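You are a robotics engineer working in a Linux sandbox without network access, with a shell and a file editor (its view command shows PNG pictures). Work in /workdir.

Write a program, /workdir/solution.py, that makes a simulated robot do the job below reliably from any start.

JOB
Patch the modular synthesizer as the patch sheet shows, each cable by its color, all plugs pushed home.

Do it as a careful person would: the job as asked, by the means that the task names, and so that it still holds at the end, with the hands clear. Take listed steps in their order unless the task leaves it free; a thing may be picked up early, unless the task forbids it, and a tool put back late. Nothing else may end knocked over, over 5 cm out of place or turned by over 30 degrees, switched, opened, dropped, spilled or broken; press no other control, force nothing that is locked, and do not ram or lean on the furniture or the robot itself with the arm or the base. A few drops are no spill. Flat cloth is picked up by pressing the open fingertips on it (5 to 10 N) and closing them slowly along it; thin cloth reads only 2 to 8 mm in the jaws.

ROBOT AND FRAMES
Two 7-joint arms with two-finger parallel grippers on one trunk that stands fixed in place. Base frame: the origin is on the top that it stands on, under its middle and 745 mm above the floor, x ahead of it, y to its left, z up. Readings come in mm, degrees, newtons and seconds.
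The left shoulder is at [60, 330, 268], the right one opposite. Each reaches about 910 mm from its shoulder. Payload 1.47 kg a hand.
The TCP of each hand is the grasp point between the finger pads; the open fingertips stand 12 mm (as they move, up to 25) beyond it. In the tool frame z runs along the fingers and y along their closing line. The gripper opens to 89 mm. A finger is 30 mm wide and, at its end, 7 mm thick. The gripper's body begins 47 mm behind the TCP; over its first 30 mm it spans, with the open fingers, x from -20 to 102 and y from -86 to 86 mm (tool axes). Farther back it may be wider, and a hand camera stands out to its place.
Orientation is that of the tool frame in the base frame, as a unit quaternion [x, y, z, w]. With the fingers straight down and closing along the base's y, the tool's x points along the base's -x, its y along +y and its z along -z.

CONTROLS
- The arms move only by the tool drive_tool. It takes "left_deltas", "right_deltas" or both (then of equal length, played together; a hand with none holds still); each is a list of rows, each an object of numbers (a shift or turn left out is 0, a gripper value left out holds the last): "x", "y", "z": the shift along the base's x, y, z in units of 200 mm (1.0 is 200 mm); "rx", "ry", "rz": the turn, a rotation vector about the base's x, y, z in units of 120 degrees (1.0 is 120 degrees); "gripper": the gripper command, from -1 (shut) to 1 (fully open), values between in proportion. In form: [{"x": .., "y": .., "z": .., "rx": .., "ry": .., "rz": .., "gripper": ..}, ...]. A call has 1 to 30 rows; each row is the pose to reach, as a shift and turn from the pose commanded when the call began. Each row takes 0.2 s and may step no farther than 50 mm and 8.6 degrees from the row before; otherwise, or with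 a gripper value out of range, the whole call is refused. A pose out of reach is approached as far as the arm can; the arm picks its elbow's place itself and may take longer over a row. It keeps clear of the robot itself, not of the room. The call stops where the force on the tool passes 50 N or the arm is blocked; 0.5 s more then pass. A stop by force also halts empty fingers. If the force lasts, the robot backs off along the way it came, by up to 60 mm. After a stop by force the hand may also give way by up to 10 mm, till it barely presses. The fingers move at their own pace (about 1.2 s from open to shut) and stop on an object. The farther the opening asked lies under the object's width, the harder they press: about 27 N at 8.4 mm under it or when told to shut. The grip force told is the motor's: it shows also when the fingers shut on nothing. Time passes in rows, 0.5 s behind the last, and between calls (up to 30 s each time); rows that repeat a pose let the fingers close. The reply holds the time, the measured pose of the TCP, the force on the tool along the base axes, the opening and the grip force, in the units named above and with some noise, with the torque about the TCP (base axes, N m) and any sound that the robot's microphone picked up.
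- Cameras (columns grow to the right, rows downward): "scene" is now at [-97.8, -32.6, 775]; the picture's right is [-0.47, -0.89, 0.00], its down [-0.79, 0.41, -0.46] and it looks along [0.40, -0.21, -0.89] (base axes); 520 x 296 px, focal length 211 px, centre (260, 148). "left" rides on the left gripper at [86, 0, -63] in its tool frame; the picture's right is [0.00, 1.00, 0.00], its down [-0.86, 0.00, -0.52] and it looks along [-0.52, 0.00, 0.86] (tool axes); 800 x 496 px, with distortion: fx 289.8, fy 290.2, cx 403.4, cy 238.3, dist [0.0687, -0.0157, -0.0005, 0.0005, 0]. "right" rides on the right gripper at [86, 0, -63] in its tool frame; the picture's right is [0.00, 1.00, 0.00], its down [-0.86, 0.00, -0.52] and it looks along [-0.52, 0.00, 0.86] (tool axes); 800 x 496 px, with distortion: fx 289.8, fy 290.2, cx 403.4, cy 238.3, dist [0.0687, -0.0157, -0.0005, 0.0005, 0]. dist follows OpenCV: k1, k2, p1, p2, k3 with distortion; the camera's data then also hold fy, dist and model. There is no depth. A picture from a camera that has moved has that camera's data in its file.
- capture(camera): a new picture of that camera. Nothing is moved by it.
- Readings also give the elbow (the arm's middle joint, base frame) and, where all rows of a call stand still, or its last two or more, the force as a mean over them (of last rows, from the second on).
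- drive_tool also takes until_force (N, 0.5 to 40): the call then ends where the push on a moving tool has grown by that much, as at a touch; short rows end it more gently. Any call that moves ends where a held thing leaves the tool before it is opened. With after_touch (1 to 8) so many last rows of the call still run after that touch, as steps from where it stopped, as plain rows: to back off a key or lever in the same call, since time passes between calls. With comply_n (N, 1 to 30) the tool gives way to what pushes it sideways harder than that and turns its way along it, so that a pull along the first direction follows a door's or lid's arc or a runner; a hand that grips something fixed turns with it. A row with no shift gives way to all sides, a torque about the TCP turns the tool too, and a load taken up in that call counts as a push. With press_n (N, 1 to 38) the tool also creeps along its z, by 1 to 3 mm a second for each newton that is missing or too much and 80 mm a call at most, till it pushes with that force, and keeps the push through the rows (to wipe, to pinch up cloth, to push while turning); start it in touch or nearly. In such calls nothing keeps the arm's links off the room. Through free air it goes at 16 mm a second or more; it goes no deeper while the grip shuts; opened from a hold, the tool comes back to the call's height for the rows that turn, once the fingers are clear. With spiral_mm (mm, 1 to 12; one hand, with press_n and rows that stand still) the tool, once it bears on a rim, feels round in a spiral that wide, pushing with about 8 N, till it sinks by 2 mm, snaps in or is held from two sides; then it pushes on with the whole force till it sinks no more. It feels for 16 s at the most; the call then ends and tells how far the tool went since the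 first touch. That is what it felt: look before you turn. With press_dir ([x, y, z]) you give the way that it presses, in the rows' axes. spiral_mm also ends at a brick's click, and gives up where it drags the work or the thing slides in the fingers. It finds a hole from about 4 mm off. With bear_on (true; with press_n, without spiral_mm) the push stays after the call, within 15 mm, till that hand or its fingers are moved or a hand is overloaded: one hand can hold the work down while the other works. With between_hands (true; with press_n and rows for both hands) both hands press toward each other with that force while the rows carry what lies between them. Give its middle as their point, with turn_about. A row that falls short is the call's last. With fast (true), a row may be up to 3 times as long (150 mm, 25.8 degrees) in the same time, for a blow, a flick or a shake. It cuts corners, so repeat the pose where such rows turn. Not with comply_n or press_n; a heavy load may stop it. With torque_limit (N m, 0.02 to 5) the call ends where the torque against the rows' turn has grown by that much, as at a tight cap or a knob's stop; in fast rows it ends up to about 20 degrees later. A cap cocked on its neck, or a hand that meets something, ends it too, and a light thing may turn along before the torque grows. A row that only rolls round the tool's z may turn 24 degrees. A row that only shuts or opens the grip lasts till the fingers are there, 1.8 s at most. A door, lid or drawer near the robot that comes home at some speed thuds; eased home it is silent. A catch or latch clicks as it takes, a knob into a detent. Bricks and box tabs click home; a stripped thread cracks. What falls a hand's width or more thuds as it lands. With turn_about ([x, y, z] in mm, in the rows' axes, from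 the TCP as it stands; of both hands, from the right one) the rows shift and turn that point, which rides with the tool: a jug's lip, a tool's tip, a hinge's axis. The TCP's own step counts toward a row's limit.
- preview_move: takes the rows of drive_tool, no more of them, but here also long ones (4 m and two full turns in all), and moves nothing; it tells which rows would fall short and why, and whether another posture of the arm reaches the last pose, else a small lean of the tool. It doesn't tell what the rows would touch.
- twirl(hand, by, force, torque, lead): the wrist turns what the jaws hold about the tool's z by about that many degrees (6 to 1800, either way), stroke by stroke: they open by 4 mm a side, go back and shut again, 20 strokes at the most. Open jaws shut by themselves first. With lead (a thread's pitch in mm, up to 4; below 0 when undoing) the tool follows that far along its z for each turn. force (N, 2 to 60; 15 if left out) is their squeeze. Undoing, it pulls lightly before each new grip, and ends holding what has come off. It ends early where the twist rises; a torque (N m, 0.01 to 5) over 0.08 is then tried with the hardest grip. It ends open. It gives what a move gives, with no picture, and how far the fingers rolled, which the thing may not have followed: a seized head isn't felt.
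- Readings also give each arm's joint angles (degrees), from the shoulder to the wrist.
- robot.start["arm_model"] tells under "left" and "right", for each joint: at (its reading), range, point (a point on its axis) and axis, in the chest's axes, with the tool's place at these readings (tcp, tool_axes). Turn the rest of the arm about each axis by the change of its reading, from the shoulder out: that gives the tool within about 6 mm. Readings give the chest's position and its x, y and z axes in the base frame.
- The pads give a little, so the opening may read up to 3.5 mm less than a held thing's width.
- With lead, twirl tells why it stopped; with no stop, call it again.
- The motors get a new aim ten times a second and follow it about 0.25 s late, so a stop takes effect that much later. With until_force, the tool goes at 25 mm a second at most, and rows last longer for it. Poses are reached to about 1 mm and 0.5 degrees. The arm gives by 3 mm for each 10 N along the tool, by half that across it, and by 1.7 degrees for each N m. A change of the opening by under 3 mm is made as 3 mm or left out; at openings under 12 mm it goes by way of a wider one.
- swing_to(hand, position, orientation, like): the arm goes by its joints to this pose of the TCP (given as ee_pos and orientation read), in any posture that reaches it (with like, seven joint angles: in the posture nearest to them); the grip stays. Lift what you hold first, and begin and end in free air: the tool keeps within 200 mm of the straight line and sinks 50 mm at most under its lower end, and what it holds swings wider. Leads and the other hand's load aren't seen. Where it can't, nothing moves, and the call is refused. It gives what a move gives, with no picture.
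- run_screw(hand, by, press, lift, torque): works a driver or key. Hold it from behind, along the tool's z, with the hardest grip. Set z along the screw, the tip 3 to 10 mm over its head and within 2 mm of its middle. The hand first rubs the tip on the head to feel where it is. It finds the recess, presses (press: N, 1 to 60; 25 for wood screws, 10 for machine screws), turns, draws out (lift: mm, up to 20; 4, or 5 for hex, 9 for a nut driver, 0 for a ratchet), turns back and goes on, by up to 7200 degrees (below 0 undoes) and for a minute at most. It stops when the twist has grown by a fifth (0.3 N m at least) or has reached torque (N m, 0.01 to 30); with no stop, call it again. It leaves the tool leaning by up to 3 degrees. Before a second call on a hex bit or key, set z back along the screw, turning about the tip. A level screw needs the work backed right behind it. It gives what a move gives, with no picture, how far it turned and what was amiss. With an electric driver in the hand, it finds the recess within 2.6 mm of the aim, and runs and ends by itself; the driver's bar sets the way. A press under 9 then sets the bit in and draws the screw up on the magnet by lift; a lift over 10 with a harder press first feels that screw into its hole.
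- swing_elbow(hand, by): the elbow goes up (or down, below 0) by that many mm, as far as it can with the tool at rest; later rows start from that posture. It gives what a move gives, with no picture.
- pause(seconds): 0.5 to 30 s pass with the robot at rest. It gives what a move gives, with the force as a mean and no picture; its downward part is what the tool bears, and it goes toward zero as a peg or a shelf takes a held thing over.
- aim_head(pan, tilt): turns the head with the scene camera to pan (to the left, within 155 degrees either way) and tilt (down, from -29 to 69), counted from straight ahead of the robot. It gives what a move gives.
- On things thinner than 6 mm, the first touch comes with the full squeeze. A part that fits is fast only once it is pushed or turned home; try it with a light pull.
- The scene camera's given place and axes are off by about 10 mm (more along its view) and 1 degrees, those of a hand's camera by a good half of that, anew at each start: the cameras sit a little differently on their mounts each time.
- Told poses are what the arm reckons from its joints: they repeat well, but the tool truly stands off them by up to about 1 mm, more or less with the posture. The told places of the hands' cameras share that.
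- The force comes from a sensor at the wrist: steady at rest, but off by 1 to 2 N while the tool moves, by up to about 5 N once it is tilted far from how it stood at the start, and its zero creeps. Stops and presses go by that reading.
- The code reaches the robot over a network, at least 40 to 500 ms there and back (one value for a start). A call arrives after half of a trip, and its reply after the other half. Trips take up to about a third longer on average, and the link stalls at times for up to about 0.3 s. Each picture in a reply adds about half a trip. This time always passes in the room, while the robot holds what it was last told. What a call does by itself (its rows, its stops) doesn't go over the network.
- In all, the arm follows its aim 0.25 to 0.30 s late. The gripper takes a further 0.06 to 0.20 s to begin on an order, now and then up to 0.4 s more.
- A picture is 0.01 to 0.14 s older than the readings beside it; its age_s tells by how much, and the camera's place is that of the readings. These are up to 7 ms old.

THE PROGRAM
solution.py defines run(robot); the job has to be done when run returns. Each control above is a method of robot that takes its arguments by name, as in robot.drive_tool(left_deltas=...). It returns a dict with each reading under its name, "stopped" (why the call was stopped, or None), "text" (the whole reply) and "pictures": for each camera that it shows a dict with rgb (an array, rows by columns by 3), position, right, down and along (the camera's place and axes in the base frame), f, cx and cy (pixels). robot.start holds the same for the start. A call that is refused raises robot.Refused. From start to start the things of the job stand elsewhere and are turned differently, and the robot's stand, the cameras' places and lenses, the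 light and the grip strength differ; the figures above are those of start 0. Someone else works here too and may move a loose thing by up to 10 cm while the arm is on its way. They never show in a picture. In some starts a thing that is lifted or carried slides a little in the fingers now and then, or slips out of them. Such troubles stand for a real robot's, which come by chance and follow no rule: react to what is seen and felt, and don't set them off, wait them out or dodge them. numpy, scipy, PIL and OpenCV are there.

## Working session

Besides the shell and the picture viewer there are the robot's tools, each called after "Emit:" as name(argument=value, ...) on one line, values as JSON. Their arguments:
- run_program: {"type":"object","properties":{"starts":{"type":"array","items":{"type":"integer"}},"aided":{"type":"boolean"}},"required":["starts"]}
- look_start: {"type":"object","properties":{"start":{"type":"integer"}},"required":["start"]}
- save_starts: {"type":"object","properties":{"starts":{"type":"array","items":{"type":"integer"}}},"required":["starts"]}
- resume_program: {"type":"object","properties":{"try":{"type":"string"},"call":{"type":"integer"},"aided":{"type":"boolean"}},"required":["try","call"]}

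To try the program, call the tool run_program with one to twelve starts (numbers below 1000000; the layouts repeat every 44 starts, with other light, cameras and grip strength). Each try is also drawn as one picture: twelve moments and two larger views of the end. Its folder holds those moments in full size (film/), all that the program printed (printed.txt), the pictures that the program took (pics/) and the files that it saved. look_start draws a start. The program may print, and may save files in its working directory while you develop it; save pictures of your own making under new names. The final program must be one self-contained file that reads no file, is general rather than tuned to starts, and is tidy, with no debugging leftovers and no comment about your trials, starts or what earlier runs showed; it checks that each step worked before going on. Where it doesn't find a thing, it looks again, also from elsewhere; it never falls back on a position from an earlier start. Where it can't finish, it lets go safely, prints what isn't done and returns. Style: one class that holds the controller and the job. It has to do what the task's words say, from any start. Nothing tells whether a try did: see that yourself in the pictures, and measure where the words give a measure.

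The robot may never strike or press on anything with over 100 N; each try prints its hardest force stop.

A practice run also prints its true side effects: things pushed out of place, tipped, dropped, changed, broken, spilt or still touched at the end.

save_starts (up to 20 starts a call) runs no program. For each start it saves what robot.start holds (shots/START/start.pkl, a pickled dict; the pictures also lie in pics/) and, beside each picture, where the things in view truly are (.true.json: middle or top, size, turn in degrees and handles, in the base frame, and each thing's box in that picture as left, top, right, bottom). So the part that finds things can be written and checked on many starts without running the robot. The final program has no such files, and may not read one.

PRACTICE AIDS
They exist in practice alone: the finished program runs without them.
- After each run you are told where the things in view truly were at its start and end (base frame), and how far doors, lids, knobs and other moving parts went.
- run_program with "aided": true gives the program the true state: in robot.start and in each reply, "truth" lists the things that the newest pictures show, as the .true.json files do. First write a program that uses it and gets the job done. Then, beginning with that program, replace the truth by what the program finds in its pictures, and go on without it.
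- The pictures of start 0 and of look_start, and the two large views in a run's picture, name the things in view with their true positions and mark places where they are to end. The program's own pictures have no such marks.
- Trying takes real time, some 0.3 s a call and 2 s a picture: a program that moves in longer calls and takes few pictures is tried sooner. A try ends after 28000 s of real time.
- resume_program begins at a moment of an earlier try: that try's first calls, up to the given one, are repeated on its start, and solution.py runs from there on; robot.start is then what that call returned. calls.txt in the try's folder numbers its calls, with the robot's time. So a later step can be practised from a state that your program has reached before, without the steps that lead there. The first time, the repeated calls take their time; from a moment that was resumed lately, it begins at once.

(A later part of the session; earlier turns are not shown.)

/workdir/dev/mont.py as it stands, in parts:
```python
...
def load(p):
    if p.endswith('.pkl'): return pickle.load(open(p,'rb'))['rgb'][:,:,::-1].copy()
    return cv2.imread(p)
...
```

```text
truly, at the start (base frame, mm): red synth cable middle [297.0, -5.0, 11.0]; red synth plug middle [187.0, 9.0, 14.0], turned -88.0 degrees; red synth plug middle [188.0, -25.0, 14.0], turned -88.0 degrees; yellow synth cable middle [314.0, -597.0, 11.0]; yellow synth plug middle [204.0, -583.0, 14.0], turned -88.0 degrees; yellow synth plug middle [205.0, -617.0, 14.0], turned -88.0 degrees; green synth cable middle [295.0, 63.0, 11.0]; green synth plug middle [186.0, 77.0, 14.0], turned -88.0 degrees; green synth plug middle [187.0, 43.0, 14.0], turned -88.0 degrees; blue synth cable middle [315.0, -665.0, 11.0];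 blue synth plug middle [206.0, -651.0, 14.0], turned -88.0 degrees; blue synth plug middle [207.0, -685.0, 14.0], turned -88.0 degrees; pink synth cable middle [299.0, -73.0, 11.0]; pink synth plug middle [189.0, -59.0, 14.0], turned -88.0 degrees; pink synth plug middle [190.0, -93.0, 14.0], turned -88.0 degrees; yellow band t-shirt middle [312.0, 258.0, 35.0], its own corners (two of the hem, then the upper outer ends) [[354.0, 285.0, 1.0], [314.0, 248.0, 1.0], [199.0, 285.0, 1.0], [282.0, 294.0, 1.0]], the middle of its top edge [280.0, 279.0, 59.0], 16% lying open
truly, at the end (base frame, mm): red synth cable middle [297.0, -5.0, 11.0]; red synth plug middle [187.0, 9.0, 14.0], turned -88.0 degrees; red synth plug middle [188.0, -25.0, 14.0], turned -88.0 degrees; yellow synth cable middle [314.0, -597.0, 11.0]; green synth cable middle [295.0, 63.0, 11.0]; green synth plug middle [186.0, 77.0, 14.0], turned -88.0 degrees; green synth plug middle [187.0, 43.0, 14.0], turned -88.0 degrees; blue synth cable middle [315.0, -665.0, 11.0]; pink synth cable middle [299.0, -73.0, 11.0]; pink synth plug middle [189.0, -59.0, 14.0], turned -88.0 degrees; pink synth plug middle [190.0, -93.0, 14.0], turned -88.0 degrees; yellow band t-shirt middle [312.0, 258.0, 35.0], its own corners (two of the hem, then the upper outer ends) [[354.0, 285.0, 1.0], [314.0, 248.0, 1.0], [199.0, 285.0, 1.0], [282.0, 294.0, 1.0]], the middle of its top edge [280.0, 279.0, 59.0], 16% lying open; synth kit board middle [285.0, -302.0, 5.0], turned -88.0 degrees; modular synthesizer middle [261.0, -336.0, 38.0], turned -88.0 degrees
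truly, parts that move: piano eighth octave c key slides from 0 (shut) to 10 (open) mm: -0 at the start, -0 to -0 on the way, -0 at the end; piano seventh octave b key slides from 0 (shut) to 10 (open) mm: -0 at the start, -0 to -0 on the way, -0 at the end; piano seventh octave a key slides from 0 (shut) to 10 (open) mm: -0 at the start, -0 to -0 on the way, -0 at the end
go left [318.8 -26.7 380. ] -180 0 err [-0.1  0.  -0.5] 0.1 [41.9, -6.7, 11.2, 99.2, 1.3, 87.3, -127.2] [66.0, 311.1, 565.1] None
go left [ 290. -130.  380.] -180 20 err [0.4 0.6 0.6] 0.2 [49.4, 1.4, 22.9, 94.0, -20.0, 79.2, -104.8] [81.1, 274.9, 559.9] None
go left [ 310. -270.  390.] -180 12 err [-1.9 12.7 -2.5] 0.6 [66.7, 46.2, 21.3, 24.8, -28.9, 106.7, -107.7] [140.1, 96.9, 435.0] None
go left [330. 400. 400.] -100 0 err [0.3 0.5 0.8] 0.4 [12.3, -38.2, -16.3, 119.8, -9.8, 97.2, -102.0] [-75.0, 374.0, 530.0] None
go right [ 260. -570.  240.] -150 0 err [-0.7 -0.7  0.4] 0.2 [-65.1, -32.7, 12.5, 143.9, 7.4, 68.3, 92.7] [21.8, -220.7, 542.0] None
go right [ 270. -380.  180.] -90 -10 err [ 1.2  0.6 -0.1] 0.3 [-30.1, -60.4, 25.5, 166.8, 13.1, 68.7, 69.0] [-129.0, -194.0, 453.9] None
go right [ 290. -300.  150.] 0 15 err [-0.6  0.4 -0.6] 0.2 [-3.6, -30.1, 9.3, 156.1, 6.2, 68.9, 0.8] [-41.0, -315.1, 548.0] None
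go right [ 270. -220.  180.] 90 -10 err [-0.1  0.   0.8] 0.3 [26.2, -52.7, -6.8, 166.5, 4.5, 62.4, -70.0] [-118.2, -424.9, 487.2] None
go right [250.   0. 180.] 150 -20 err [ 0.1  0.3 -0.7] 0.2 [59.4, -11.1, -9.2, 138.1, 21.2, 58.2, -111.5] [63.9, -339.0, 566.2] None
go right [200.  30. 140.] 60 -10 err [ 0.  -0.4  0.3] 0.2 [44.3, -16.2, 25.8, 150.9, 9.1, 34.3, 2.8] [18.0, -339.1, 563.2] None

start 27: the program ran to its end; ended at 25 s after 18 calls; force stops 0; side effects: none; picture: runs/008_start27/film.png
truly, at the start (base frame, mm): red synth cable middle [292.0, 31.0, 11.0]; red synth plug middle [182.0, 42.0, 14.0], turned -87.0 degrees; red synth plug middle [183.0, 8.0, 14.0], turned -87.0 degrees; yellow synth cable middle [322.0, -561.0, 11.0]; yellow synth plug middle [212.0, -549.0, 14.0], turned -87.0 degrees; yellow synth plug middle [213.0, -583.0, 14.0], turned -87.0 degrees; green synth cable middle [288.0, 98.0, 11.0]; green synth plug middle [178.0, 110.0, 14.0], turned -87.0 degrees; green synth plug middle [180.0, 76.0, 14.0], turned -87.0 degrees; blue synth cable middle [325.0, -629.0, 11.0]; blue synth plug middle [215.0, -617.0, 14.0], turned -87.0 degrees; blue synth plug middle [217.0, -651.0, 14.0], turned -87.0 degrees; pink synth cable middle [295.0, -38.0, 11.0]; pink synth plug middle [185.0, -26.0, 14.0], turned -87.0 degrees; patch sheet middle [561.0, -177.0, 133.0], turned -89.0 degrees; synth kit board middle [286.0, -267.0, 5.0], turned -87.0 degrees
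truly, at the end (base frame, mm): red synth cable middle [292.0, 31.0, 11.0]; red synth plug middle [182.0, 42.0, 14.0], turned -87.0 degrees; red synth plug middle [183.0, 8.0, 14.0], turned -87.0 degrees; yellow synth cable middle [322.0, -561.0, 11.0]; yellow synth plug middle [212.0, -549.0, 14.0], turned -87.0 degrees; yellow synth plug middle [213.0, -583.0, 14.0], turned -87.0 degrees; green synth cable middle [288.0, 98.0, 11.0]; green synth plug middle [178.0, 110.0, 14.0], turned -87.0 degrees; green synth plug middle [180.0, 76.0, 14.0], turned -87.0 degrees; blue synth cable middle [325.0, -629.0, 11.0]; blue synth plug middle [215.0, -617.0, 14.0], turned -87.0 degrees; blue synth plug middle [217.0, -651.0, 14.0], turned -87.0 degrees; pink synth cable middle [295.0, -38.0, 11.0]; pink synth plug middle [185.0, -26.0, 14.0], turned -87.0 degrees; pink synth plug middle [187.0, -60.0, 14.0], turned -87.0 degrees; yellow band t-shirt middle [312.0, 308.0, 35.0], its own corners (two of the hem, then the upper outer ends) [[354.0, 334.0, 1.0], [314.0, 297.0, 1.0], [199.0, 335.0, 1.0], [282.0, 344.0, 1.0]], the middle of its top edge [280.0, 329.0, 59.0], 16% lying open
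go left [387.1 -58.4 380. ] -180 0 err [-0.4  0.2 -0.1] 0.0 [45.2, 7.1, 5.2, 83.4, -0.6, 89.5, -129.7] [119.0, 264.0, 551.9] None
go left [ 290. -130.  380.] -180 20 err [ 1.5  0.3 -0.5] 0.4 [56.7, 1.4, 15.4, 94.1, -19.9, 79.0, -104.8] [79.9, 273.9, 560.0] None
go left [ 310. -270.  390.] -180 12 err [-2.3 12.4 -0.9] 0.7 [69.3, 46.0, 11.4, 24.3, -21.4, 106.1, -110.0] [137.0, 96.1, 434.9] None
go left [330. 400. 400.] -100 0 err [-0.5  0.  -0.1] 0.3 [32.7, -43.7, -26.8, 119.5, -18.2, 100.3, -90.8] [-68.9, 441.0, 512.0] None
go right [ 260. -570.  240.] -150 0 err [ 0.5  0.3 -0.2] 0.2 [-60.8, -32.1, 9.1, 143.9, 5.2, 68.1, 95.1] [13.1, -227.8, 544.0] None
go right [ 270. -380.  180.] -90 -10 err [-0.6 -0.2 -0.4] 0.2 [-27.0, -60.3, 22.6, 167.5, 10.3, 68.3, 71.3] [-136.0, -207.1, 456.0] None
go right [ 290. -300.  150.] 0 15 err [0.2 0.1 0.8] 0.3 [0.1, -29.7, 5.7, 155.8, 4.3, 69.1, 2.3] [-39.9, -325.0, 547.9] None
go right [ 270. -220.  180.] 90 -10 err [-0.4 -0.2  0.5] 0.2 [30.0, -53.0, -10.4, 166.5, 1.0, 62.3, -66.9] [-110.9, -440.1, 486.0] None
go right [250.   0. 180.] 150 -20 err [-0.2  0.5 -1.1] 0.3 [65.5, -11.2, -15.1, 138.0, 20.2, 58.0, -110.9] [69.9, -341.8, 565.1] None
go right [200.  30. 140.] 60 -10 err [ 0.5 -0.9  0.6] 0.2 [49.4, -15.7, 20.5, 150.9, 6.5, 34.2, 4.5] [25.0, -342.1, 562.9] None

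start 30: the program ran to its end; ended at 29 s after 18 calls; force stops 0; side effects: none; picture: runs/008_start30/film.png
truly, at the start (base frame, mm): red synth cable middle [293.0, 41.0, 11.0]; yellow synth cable middle [312.0, -551.0, 11.0]; yellow synth plug middle [203.0, -537.0, 14.0], turned -88.0 degrees; yellow synth plug middle [204.0, -571.0, 14.0], turned -88.0 degrees; green synth cable middle [290.0, 109.0, 11.0]; blue synth cable middle [314.0, -619.0, 11.0]; blue synth plug middle [205.0, -605.0, 14.0], turned -88.0 degrees; blue synth plug middle [206.0, -639.0, 14.0], turned -88.0 degrees; pink synth cable middle [295.0, -27.0, 11.0]; patch sheet middle [565.0, -226.0, 133.0], turned -94.0 degrees; synth kit board middle [282.0, -257.0, 5.0], turned -88.0 degrees; modular synthesizer middle [258.0, -290.0, 38.0], turned -88.0 degrees; yellow band t-shirt middle [312.0, 308.0, 35.0], its own corners (two of the hem, then the upper outer ends) [[354.0, 334.0, 1.0], [314.0, 297.0, 1.0], [199.0, 335.0, 1.0], [282.0, 344.0, 1.0]], the middle of its top edge [280.0, 329.0, 59.0], 16% lying open
truly, at the end (base frame, mm): red synth cable middle [293.0, 41.0, 11.0]; red synth plug middle [183.0, 54.0, 14.0], turned -88.0 degrees; red synth plug middle [184.0, 20.0, 14.0], turned -88.0 degrees; yellow synth cable middle [312.0, -551.0, 11.0]; green synth cable middle [290.0, 109.0, 11.0]; green synth plug middle [181.0, 122.0, 14.0], turned -88.0 degrees; green synth plug middle [182.0, 88.0, 14.0], turned -88.0 degrees; blue synth cable middle [314.0, -619.0, 11.0]; pink synth cable middle [295.0, -27.0, 11.0]; pink synth plug middle [185.0, -14.0, 14.0], turned -88.0 degrees; pink synth plug middle [186.0, -48.0, 14.0], turned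 -88.0 degrees; yellow band t-shirt middle [312.0, 308.0, 35.0], its own corners (two of the hem, then the upper outer ends) [[354.0, 334.0, 1.0], [314.0, 297.0, 1.0], [199.0, 335.0, 1.0], [282.0, 344.0, 1.0]], the middle of its top edge [280.0, 329.0, 59.0], 16% lying open; synth kit board middle [282.0, -257.0, 5.0], turned -88.0 degrees; modular synthesizer middle [258.0, -290.0, 38.0], turned -88.0 degrees; patch sheet middle [565.0, -226.0, 133.0], turned -94.0 degrees
truly, parts that move: piano eighth octave c key slides from 0 (shut) to 10 (open) mm: -0 at the start, -0 to -0 on the way, -0 at the end; piano seventh octave b key slides from 0 (shut) to 10 (open) mm: -0 at the start, -0 to -0 on the way, -0 at the end; piano seventh octave a key slides from 0 (shut) to 10 (open) mm: -0 at the start, -0 to -0 on the way, -0 at the end; piano seventh octave g key slides from 0 (shut) to 10 (open) mm: -0 at the start, -0 to -0 on the way, -0 at the end
go left [463.1 -17.9 380. ] -180 0 err [-0.4  0.3 -0.3] 0.1 [30.6, 12.7, 12.3, 76.6, -2.6, 90.9, -137.5] [153.1, 262.0, 543.1] None
go left [ 290. -130.  380.] -180 20 err [0.9 0.3 0.2] 0.4 [46.5, 1.5, 25.7, 93.8, -20.1, 79.3, -104.7] [81.1, 273.9, 559.9] None
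go left [ 310. -270.  390.] -180 12 err [-3.1 12.6 -0.2] 0.7 [68.7, 47.6, 16.4, 21.3, -25.5, 107.7, -109.5] [136.9, 90.9, 428.1] None
go left [330. 400. 400.] -100 0 err [ 0.6 -1.  -0.9] 0.2 [19.9, -39.9, -20.1, 120.1, -13.1, 97.8, -97.6] [-75.1, 397.9, 524.2] None
go right [ 260. -570.  240.] -150 0 err [ 0.5  0.1 -0.1] 0.4 [-69.3, -33.2, 16.3, 143.8, 9.5, 68.7, 91.2] [32.0, -213.8, 540.8] None
go right [ 270. -380.  180.] -90 -10 err [-0.8  0.3  0.5] 0.3 [-32.4, -62.3, 27.4, 167.0, 15.3, 69.7, 66.6] [-128.0, -182.0, 446.1] None
go right [ 290. -300.  150.] 0 15 err [ 0.9 -0.4 -0.6] 0.6 [-6.6, -29.9, 12.1, 155.7, 7.4, 69.1, -1.0] [-39.0, -307.1, 548.1] None
go right [ 270. -220.  180.] 90 -10 err [-0.5  0.6  0.2] 0.4 [24.3, -52.4, -4.8, 166.5, 6.4, 62.4, -71.2] [-120.9, -417.1, 487.9] None
go right [250.   0. 180.] 150 -20 err [-0.2  0.2  0.2] 0.2 [56.7, -11.2, -6.6, 138.0, 21.8, 58.5, -112.3] [62.2, -338.0, 565.8] None
go right [200.  30. 140.] 60 -10 err [-0.1 -0.9  0.3] 0.2 [41.6, -16.7, 28.6, 151.0, 10.6, 34.3, 1.8] [12.8, -337.9, 561.9] None
```

```bash
cd /workdir; ls; ls runs runs/008_start0; cat dev/base.py; cat dev/geo.py; cat dev/kin.py; cat dev/mont.py; cat dev/e5.py
```

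```text
dev
pics
runs
shots
solution.py
start0
tmp
runs:
002_start1
004_start0
005_start0
006_start0
007_start0
008_start0
008_start10
008_start11
008_start13
008_start16
008_start2
008_start27
008_start3
008_start30
008_start5
008_start6
008_start7

runs/008_start0:
calls.txt
film
film.png
l0.pkl
l1.pkl
pics
printed.txt
r0.pkl
r1.pkl
r2.pkl
r3.pkl
r4.pkl
r5.pkl
solution.py
import pickle, time
import numpy as np, cv2
from scipy.spatial.transform import Rotation as Rot

def unit(v):
    v=np.asarray(v,float); return v/np.linalg.norm(v)
def frame(z,x):
    z=unit(z); x=np.asarray(x,float); x=unit(x-z*(x@z)); return np.column_stack([x,np.cross(z,x),z])
DOWN=frame([0,0,-1],[-1,0,0])
def rot(axis,deg): return Rot.from_rotvec(unit(axis)*np.radians(deg)).as_matrix()

class Base:
    def __init__(s,robot):
        s.r=robot; s.last=robot.start; s.n=0
        s.cmd={h:s.pose(h) for h in ('left','right')}
    def pose(s,h):
        return np.array(s.last[h+'_ee_pos'],float), Rot.from_quat(s.last[h+'_orientation']).as_matrix()
    def note(s,rep):
        if 'left_ee_pos' in rep: s.last=rep
        return rep
    def rows(s,h,p,R,step=40,turn=7,grip=None):
        p0,R0=s.pose(h)
        d=np.asarray(p,float)-p0; w=Rot.from_matrix(R@R0.T).as_rotvec(degrees=True)
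        n=int(max(1,np.ceil(np.linalg.norm(d)/step),np.ceil(np.linalg.norm(w)/turn)))
        out=[]
        for i in range(1,n+1):
            a=d*i/n/200; b=w*i/n/120
            r=dict(x=a[0],y=a[1],z=a[2],rx=b[0],ry=b[1],rz=b[2])
            r={k:float(v) for k,v in r.items()}
            if grip is not None: r['gripper']=grip
            out.append(r)
        return out
    def move(s,h,p,R=None,step=40,turn=7,grip=None,**kw):
        if R is None: R=s.pose(h)[1]
        for _ in range(6):
            rows=s.rows(h,p,R,step,turn,grip)
            rep=s.note(s.r.drive_tool(**{h+'_deltas':rows[:30]},**kw))
            if len(rows)<=30 or rep['stopped']: break
        q,Q=s.pose(h)
        print('move',h,np.round(p,1),'err',np.round(q-p,1),round(float(Rot.from_matrix(Q@R.T).magnitude()*57.3),1),'F',rep[h+'_contact_force'],'q',rep[h+'_joint angles'],rep['stopped'],list(rep.get('pictures',{})))
        return rep
    def grip(s,h,g,n=3):
        rep=s.note(s.r.drive_tool(**{h+'_deltas':[{'gripper':g}]*n}))
        print('grip',h,g,rep[h+'_opening'],rep[h+'_gripper_force'])
        return rep
    def cap(s,c,name):
        rep=s.r.capture(camera=c); s.note(rep)
        pic=rep['pictures'][c]
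        d=dict(pic); d['state']={k:v for k,v in s.last.items() if k not in('pictures','arm_model')}; d['truth']=rep.get('truth')
        pickle.dump(d,open(name+'.pkl','wb'))
        return pic
    def swing(s,h,p,R,like=None):
        kw={} if like is None else dict(like=[float(v) for v in like])
        rep=s.note(s.r.swing_to(hand=h,position=[float(v) for v in p],orientation=[float(v) for v in Rot.from_matrix(R).as_quat()],**kw))
        print('swing',h,rep[h+'_ee_pos'],rep[h+'_joint angles'],rep['stopped'])
        return rep
    def truth(s,name,pic=None):
        return [t for t in (pic or s.last)['truth'] if name in t['name']]
OUT=frame([0,0,-1],[1,0,0])
def G(mm): return float(mm/88.7*2-1)
def orient(psi,tilt=0,roll=0): return Rot.from_euler('ZYX',[psi,tilt,roll],degrees=True).as_matrix()@OUT
def go(b,h,p,psi,tilt=0,grip=None,step=45,turn=8):
    p0,R0=b.pose(h); a0=Rot.from_matrix(R0@OUT.T).as_euler('ZYX',degrees=True)
    prev=getattr(b,'psi',{}).get(h,-180); a0[0]+=360*round((prev-a0[0])/360)
    a1=np.array([psi,tilt,0.]); p=np.array(p,float)
    n=int(max(1,np.ceil(np.linalg.norm(p-p0)/step),np.ceil(np.linalg.norm(a1-a0)/turn)))
    poses=[(p0+(p-p0)*i/n,orient(*(a0+(a1-a0)*i/n))) for i in range(1,n+1)]
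    while poses:
        q,Q=b.pose(h); rows=[]
        for P,R in poses[:20]:
            d=(P-q)/200; w=Rot.from_matrix(R@Q.T).as_rotvec(degrees=True)/120
            rows.append(dict(zip(('x','y','z','rx','ry','rz'),map(float,np.r_[d,w]))))
            if grip is not None: rows[-1]['gripper']=grip
        poses=poses[20:]
        rep=b.note(b.r.drive_tool(**{h+'_deltas':rows}))
    b.psi={**getattr(b,'psi',{}),h:psi}
    q,Q=b.pose(h)
    print('go',h,p,psi,tilt,'err',np.round(q-p,1),round(float(Rot.from_matrix(Q@orient(psi,tilt).T).magnitude()*57.3),1),rep[h+'_joint angles'],rep[h+'_elbow'],rep['stopped'])
import pickle,cv2,numpy as np
from scipy.spatial.transform import Rotation as Rot
def K(p): return np.array([[p['f'],0,p['cx']],[0,p.get('fy',p['f']),p['cy']],[0,0,1.]])
def D(p): return np.array(p.get('dist',np.zeros(5)),float)
def Rc(p): return np.column_stack([p['right'],p['down'],p['along']])
def proj(p,X):
    X=np.asarray(X,float); sh=X.shape[:-1]; c=(X.reshape(-1,3)-p['position'])@Rc(p)
    x=c[:,0]/c[:,2]; y=c[:,1]/c[:,2]; k1,k2,p1,p2,k3=D(p); r=x*x+y*y
    g=1+k1*r+k2*r*r+k3*r**3
    u=x*g+2*p1*x*y+p2*(r+2*x*x); v=y*g+p1*(r+2*y*y)+2*p2*x*y
    o=np.stack([u*p['f']+p['cx'],v*p.get('fy',p['f'])+p['cy']],-1)
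    o[(c[:,2]<=1)|(r>4)]=-1e4
    return o.reshape(sh+(2,))
def ray(p,uv):
    n=cv2.undistortPointsIter(np.asarray(uv,float).reshape(-1,1,2),K(p),D(p),None,None,(3,30,1e-8)).reshape(-1,2)
    d=np.c_[n,np.ones(len(n))]@Rc(p).T
    return d/np.linalg.norm(d,axis=1,keepdims=True)
def tri(obs):
    A=np.zeros((3,3));b=np.zeros(3)
    for p,uv in obs:
        d=ray(p,uv)[0];M=np.eye(3)-np.outer(d,d);A+=M;b+=M@p['position']
    return np.linalg.solve(A,b)
def ortho(p,o,u,v,w,h,s):
    a,b=np.meshgrid(np.arange(int(w*s))/s,np.arange(int(h*s))/s)
    X=np.asarray(o,float)+a[...,None]*np.asarray(u,float)+b[...,None]*np.asarray(v,float)
    m=proj(p,X).astype(np.float32)
    return cv2.remap(p['rgb'],m[...,0],m[...,1],cv2.INTER_CUBIC)
def grid(im,o,s,step=10,sx=1,sy=1):
    im=im.copy()
    for i in range(0,int(im.shape[1]/s),step):
        cv2.line(im,(int(i*s),0),(int(i*s),8),(0,255,255),1); cv2.putText(im,str(int(o[0]+sx*i)),(int(i*s)-8,20),0,0.35,(0,255,255),1)
    for i in range(0,int(im.shape[0]/s),step):
        cv2.line(im,(0,int(i*s)),(8,int(i*s)),(0,255,255),1); cv2.putText(im,str(int(o[1]+sy*i)),(10,int(i*s)+4),0,0.35,(0,255,255),1)
    return im
def L(f): return pickle.load(open(f,'rb'))
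def save(f,im): cv2.imwrite(f,im[:,:,::-1])
import pickle,numpy as np
from scipy.spatial.transform import Rotation as Rot
from scipy.optimize import least_squares
from base import *
S=pickle.load(open('/workdir/shots/0/start.pkl','rb'))
def fk(h,q,pts=False):
    m=S['arm_model'][h]; R=np.eye(3); t=np.array([0,0,267.9]); P=[]
    for a,p,ax,qi in zip(m['at'],m['point'],m['axis'],q):
        p=np.array(p); P.append(R@p+t)
        Q=Rot.from_rotvec(unit(ax)*np.radians(qi-a)).as_matrix()
        t=t+R@(p-Q@p); R=R@Q
    T=R@np.array(m['tool_axes']).T
    return (R@m['tcp']+t,T,np.array(P)) if pts else (R@m['tcp']+t,T)
def ik(h,p,R,q0,w=0.02):
    m=S['arm_model'][h]; lo,hi=np.array(m['range']).T; q0=np.clip(np.array(q0,float),lo+1,hi-1)
    def f(q):
        a,A=fk(h,q); return np.r_[a-p,Rot.from_matrix(A@R.T).as_rotvec()*300,(q-q0)*w]
    r=least_squares(f,q0,bounds=(lo,hi)); return r.x,np.linalg.norm(r.fun[:6])
import sys,pickle,cv2,numpy as np,glob,os
def load(p):
    if p.endswith('.pkl'): return pickle.load(open(p,'rb'))['rgb'][:,:,::-1].copy()
    return cv2.imread(p)
def mont(paths,out,cols=2,flip=True,scale=1):
    ims=[]
    for p in paths:
        im=load(p)
        if flip and im.shape[1]==800: im=im[::-1,::-1].copy()
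        im=cv2.resize(im,(int(800*scale),int(496*scale)),interpolation=cv2.INTER_AREA if scale<1 else cv2.INTER_CUBIC)
        cv2.putText(im,os.path.basename(p),(5,15),0,0.5,(0,255,255),1)
        ims.append(im)
    while len(ims)%cols: ims.append(np.zeros_like(ims[0]))
    cv2.imwrite(out,np.vstack([np.hstack(ims[i:i+cols]) for i in range(0,len(ims),cols)]))
if __name__=='__main__':
    mont(sys.argv[4:],sys.argv[1],int(sys.argv[2]),scale=float(sys.argv[3]))
def run(robot):
    b=Base(robot); b.psi={'left':180-360,'right':-180}
    p=b.pose('left')[0]
    go(b,'left',[p[0],p[1],380],-180)
    go(b,'left',[290,-130,380],-180,20)
    b.cap('left','l0')
    go(b,'left',[310,-270,390],-180,12)
    b.cap('left','l1')
    go(b,'left',[330,400,400],-100,0)
    go(b,'right',[260,-570,240],-150,0)
    b.cap('right','r0')
    go(b,'right',[270,-380,180],-90,-10)
    b.cap('right','r1')
    go(b,'right',[290,-300,150],0,15)
    b.cap('right','r2')
    go(b,'right',[270,-220,180],90,-10)
    b.cap('right','r3')
    go(b,'right',[250,0,180],150,-20)
    b.cap('right','r4')
    go(b,'right',[200,30,140],60,-10)
    b.cap('right','r5')
```

```bash
cd /workdir; python3 - <<'E'
import pickle,json
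d=pickle.load(open('runs/008_start0/r2.pkl','rb'))
print(d.keys())
for t in d['truth']: print(t)
s=pickle.load(open('shots/0/start.pkl','rb'))
print(s.keys()); print(s['arm_model']['right'])
E
nproc; python3 -c "import cv2,scipy,numpy;print(cv2.__version__,scipy.__version__,numpy.__version__)"
```

```text
dict_keys(['position', 'right', 'down', 'along', 'f', 'cx', 'cy', 'fy', 'dist', 'model', 'age_s', 'rgb', 'state', 'truth'])
{'name': 'red synth cable', 'centre': [294.0, 29.0, 11.0], 'corners': [[208.0, 10.0, 14.0], [370.0, 20.0, 11.0], [370.0, 43.0, 11.0], [207.0, 43.0, 14.0]], 'top_z': 14.0}
{'name': 'red synth plug', 'centre': [184.0, 43.0, 14.0], 'size': [10.0, 10.0, 50.0], 'yaw': -88.0, 'tilt': 90, 'foot_top_z': [9.0, 19.0]}
{'name': 'red synth plug', 'centre': [185.0, 9.0, 14.0], 'size': [10.0, 10.0, 50.0], 'yaw': -88.0, 'tilt': 90, 'foot_top_z': [9.0, 19.0]}
{'name': 'yellow synth cable', 'centre': [311.0, -563.0, 11.0], 'corners': [[225.0, -582.0, 14.0], [388.0, -572.0, 11.0], [385.0, -545.0, 11.0], [224.0, -548.0, 14.0]], 'top_z': 14.0}
{'name': 'yellow synth plug', 'centre': [202.0, -583.0, 14.0], 'size': [10.0, 10.0, 50.0], 'yaw': -88.0, 'tilt': 90, 'foot_top_z': [9.0, 19.0]}
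{'name': 'green synth cable', 'centre': [292.0, 97.0, 11.0], 'corners': [[206.0, 77.0, 14.0], [366.0, 90.0, 11.0], [364.0, 113.0, 11.0], [205.0, 111.0, 14.0]], 'top_z': 14.0}
{'name': 'green synth plug', 'centre': [182.0, 111.0, 14.0], 'size': [10.0, 10.0, 50.0], 'yaw': -88.0, 'tilt': 90, 'foot_top_z': [9.0, 19.0]}
{'name': 'green synth plug', 'centre': [183.0, 77.0, 14.0], 'size': [10.0, 10.0, 50.0], 'yaw': -88.0, 'tilt': 90, 'foot_top_z': [9.0, 19.0]}
{'name': 'blue synth cable', 'centre': [312.0, -631.0, 11.0], 'corners': [[227.0, -650.0, 14.0], [385.0, -642.0, 11.0], [381.0, -613.0, 11.0], [226.0, -616.0, 14.0]], 'top_z': 14.0}
{'name': 'blue synth plug', 'centre': [203.0, -617.0, 14.0], 'size': [10.0, 10.0, 50.0], 'yaw': -88.0, 'tilt': 90, 'foot_top_z': [9.0, 19.0]}
{'name': 'blue synth plug', 'centre': [204.0, -651.0, 14.0], 'size': [10.0, 10.0, 50.0], 'yaw': -88.0, 'tilt': 90, 'foot_top_z': [9.0, 19.0]}
{'name': 'pink synth cable', 'centre': [296.0, -39.0, 11.0], 'corners': [[210.0, -58.0, 14.0], [368.0, -50.0, 11.0], [364.0, -22.0, 11.0], [209.0, -25.0, 14.0]], 'top_z': 14.0}
{'name': 'pink synth plug', 'centre': [186.0, -25.0, 14.0], 'size': [10.0, 10.0, 50.0], 'yaw': -88.0, 'tilt': 90, 'foot_top_z': [9.0, 19.0]}
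{'name': 'modular synthesizer', 'centre': [258.0, -302.0, 38.0], 'size': [408.0, 174.0, 58.0], 'yaw': -88.0, 'tilt': 0, 'foot_top_z': [9.0, 67.0]}
{'name': 'synth kit board', 'centre': [282.0, -269.0, 5.0], 'size': [800.0, 270.0, 9.0], 'yaw': -88.0, 'tilt': 0, 'foot_top_z': [0.0, 9.0]}
{'name': 'patch sheet', 'centre': [563.0, -238.0, 133.0], 'size': [420.0, 193.0, 265.0], 'yaw': -84.0, 'tilt': 0, 'foot_top_z': [0.0, 265.0]}
dict_keys(['stopped', 'text', 'time_s', 'left_ee_pos', 'left_orientation', 'left_contact_force', 'left_ft_torque', 'left_opening', 'left_gripper_force', 'left_joint angles', 'left_elbow', 'right_ee_pos', 'right_orientation', 'right_contact_force', 'right_ft_torque', 'right_opening', 'right_gripper_force', 'right_joint angles', 'right_elbow', 'chest position', 'chest axes', 'head pan, tilt', 'pictures', 'arm_model'])
{'at': [-87.14, -14.46, -1.43, 108.13, -0.34, 86.33, 91.51], 'range': [[-175.0, 175.0], [-116.0, 118.0], [-175.0, 175.0], [-3.0, 181.0], [-175.0, 175.0], [-95.0, 178.0], [-175.0, 175.0]], 'point': [[60.0, -330.0, 0.0], [60.0, -330.0, 0.0], [56.4, -256.9, 283.7], [57.6, -307.7, 296.9], [66.1, -654.4, 352.3], [66.1, -654.4, 352.3], [68.1, -730.4, 255.3]], 'axis': [[0.0, 0.0, 1.0], [0.9988, 0.0499, 0.0], [-0.0125, 0.2494, 0.9683], [0.9997, 0.0257, 0.0062], [0.026, -0.9976, -0.064], [0.9997, 0.026, 0.0004], [0.0003, 0.0, -1.0]], 'slides': [False, False, False, False, False, False, False], 'tcp': [68.2, -730.4, 105.5], 'tool_axes': [[-1.0, 0.0004, -0.0004], [0.0004, 1.0, 0.0], [0.0003, 0.0, -1.0]]}
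2
4.12.0 1.16.1 2.3.5
```

```bash
cd /workdir; python3 dev/mont.py tmp/m.png 2 1 runs/008_start0/{l0,l1,r0,r1,r2,r3,r4,r5}.pkl
```

```text
(no output)
```

View /workdir/tmp/m.png

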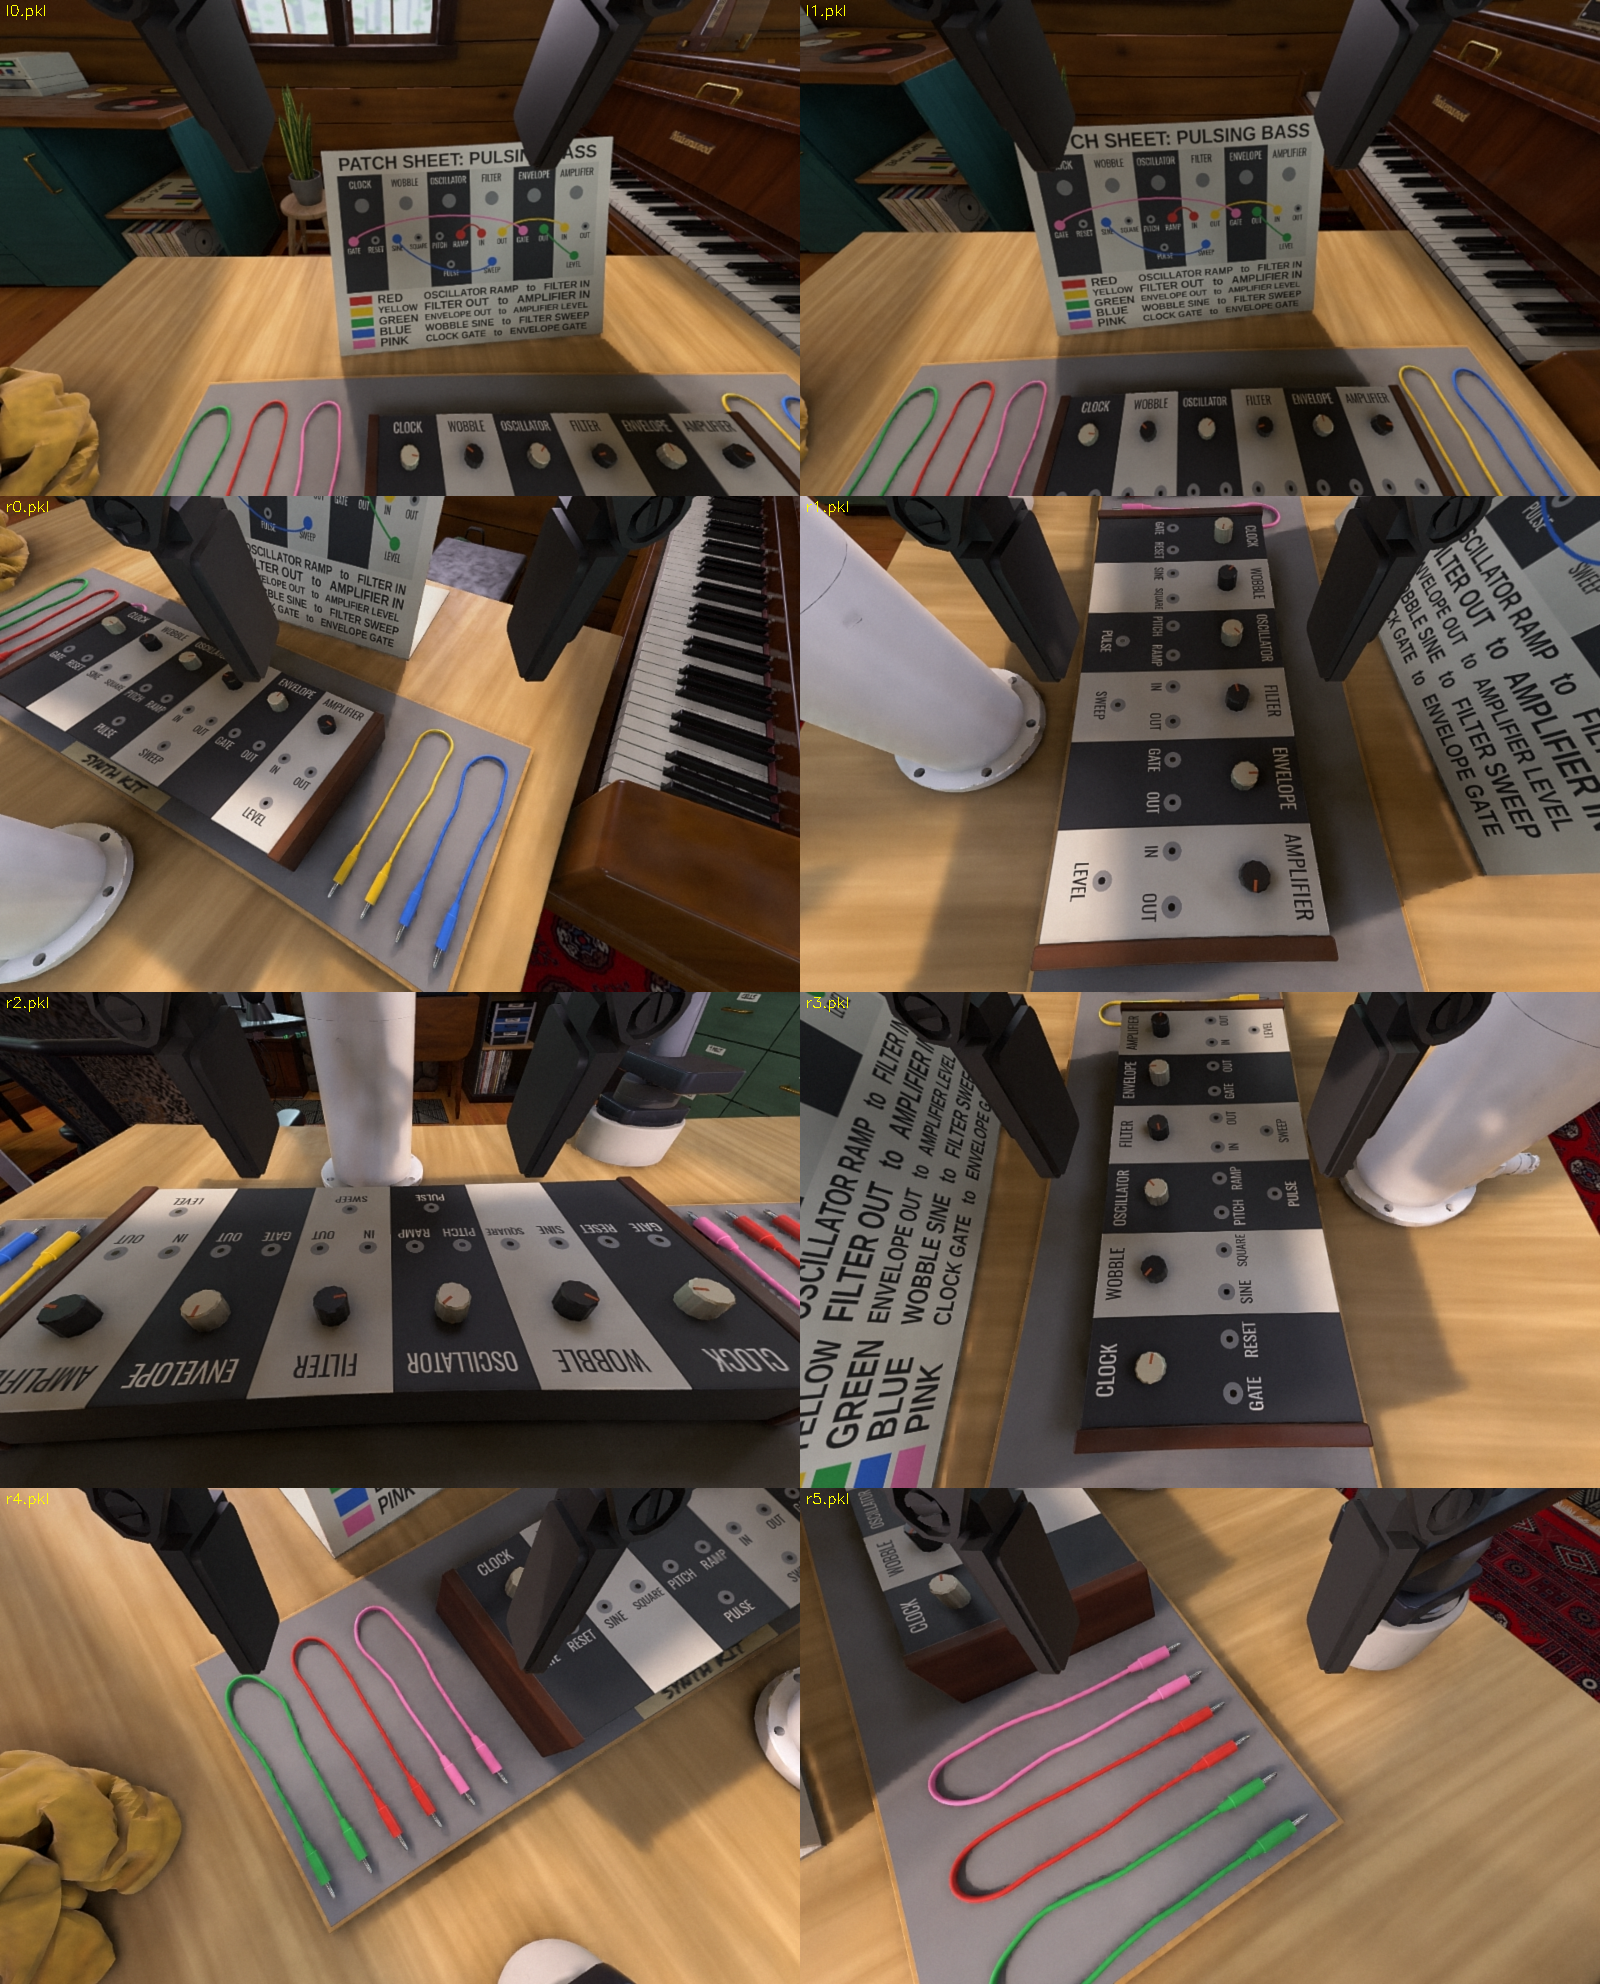

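```bash
cd /workdir; python3 dev/mont.py tmp/m.png 3 0.66 runs/008_start{0,2,3,5,6,7,10,11,13,16,27,30}/l0.pkl; python3 - <<'E'
import json,glob,numpy as np
for s in range(32):
    T={}
    for f in glob.glob(f'shots/{s}/pics/*.true.json'):
        d=json.load(open(f)); d=d if isinstance(d,list) else d.get('things',d)
        for t in d:
            T.setdefault(t['name'],{})[tuple(t['centre'])]=t
    sy=list(T['modular synthesizer'].values())[0]; c=np.array(sy['centre']); a=np.radians(sy['yaw']+90)
    R=np.array([[np.cos(a),np.sin(a)],[-np.sin(a),np.cos(a)]])
    out=[]
    for n in T:
        if 'plug' in n:
            for t in T[n].values(): out.append((n[0],*np.round(R@(np.array(t['centre'])-c)[:2]).astype(int).tolist(),t['yaw']-sy['yaw']))
    out.sort(key=lambda o:-o[2])
    print(s,c[:2],sy['yaw'],' '.join(f'{o[0]}({o[1]},{o[2]})' for o in out), {o[3] for o in out})
E
```

```text
Traceback (most recent call last):
  File "<stdin>", line 8, in <module>
KeyError: 'modular synthesizer'
```

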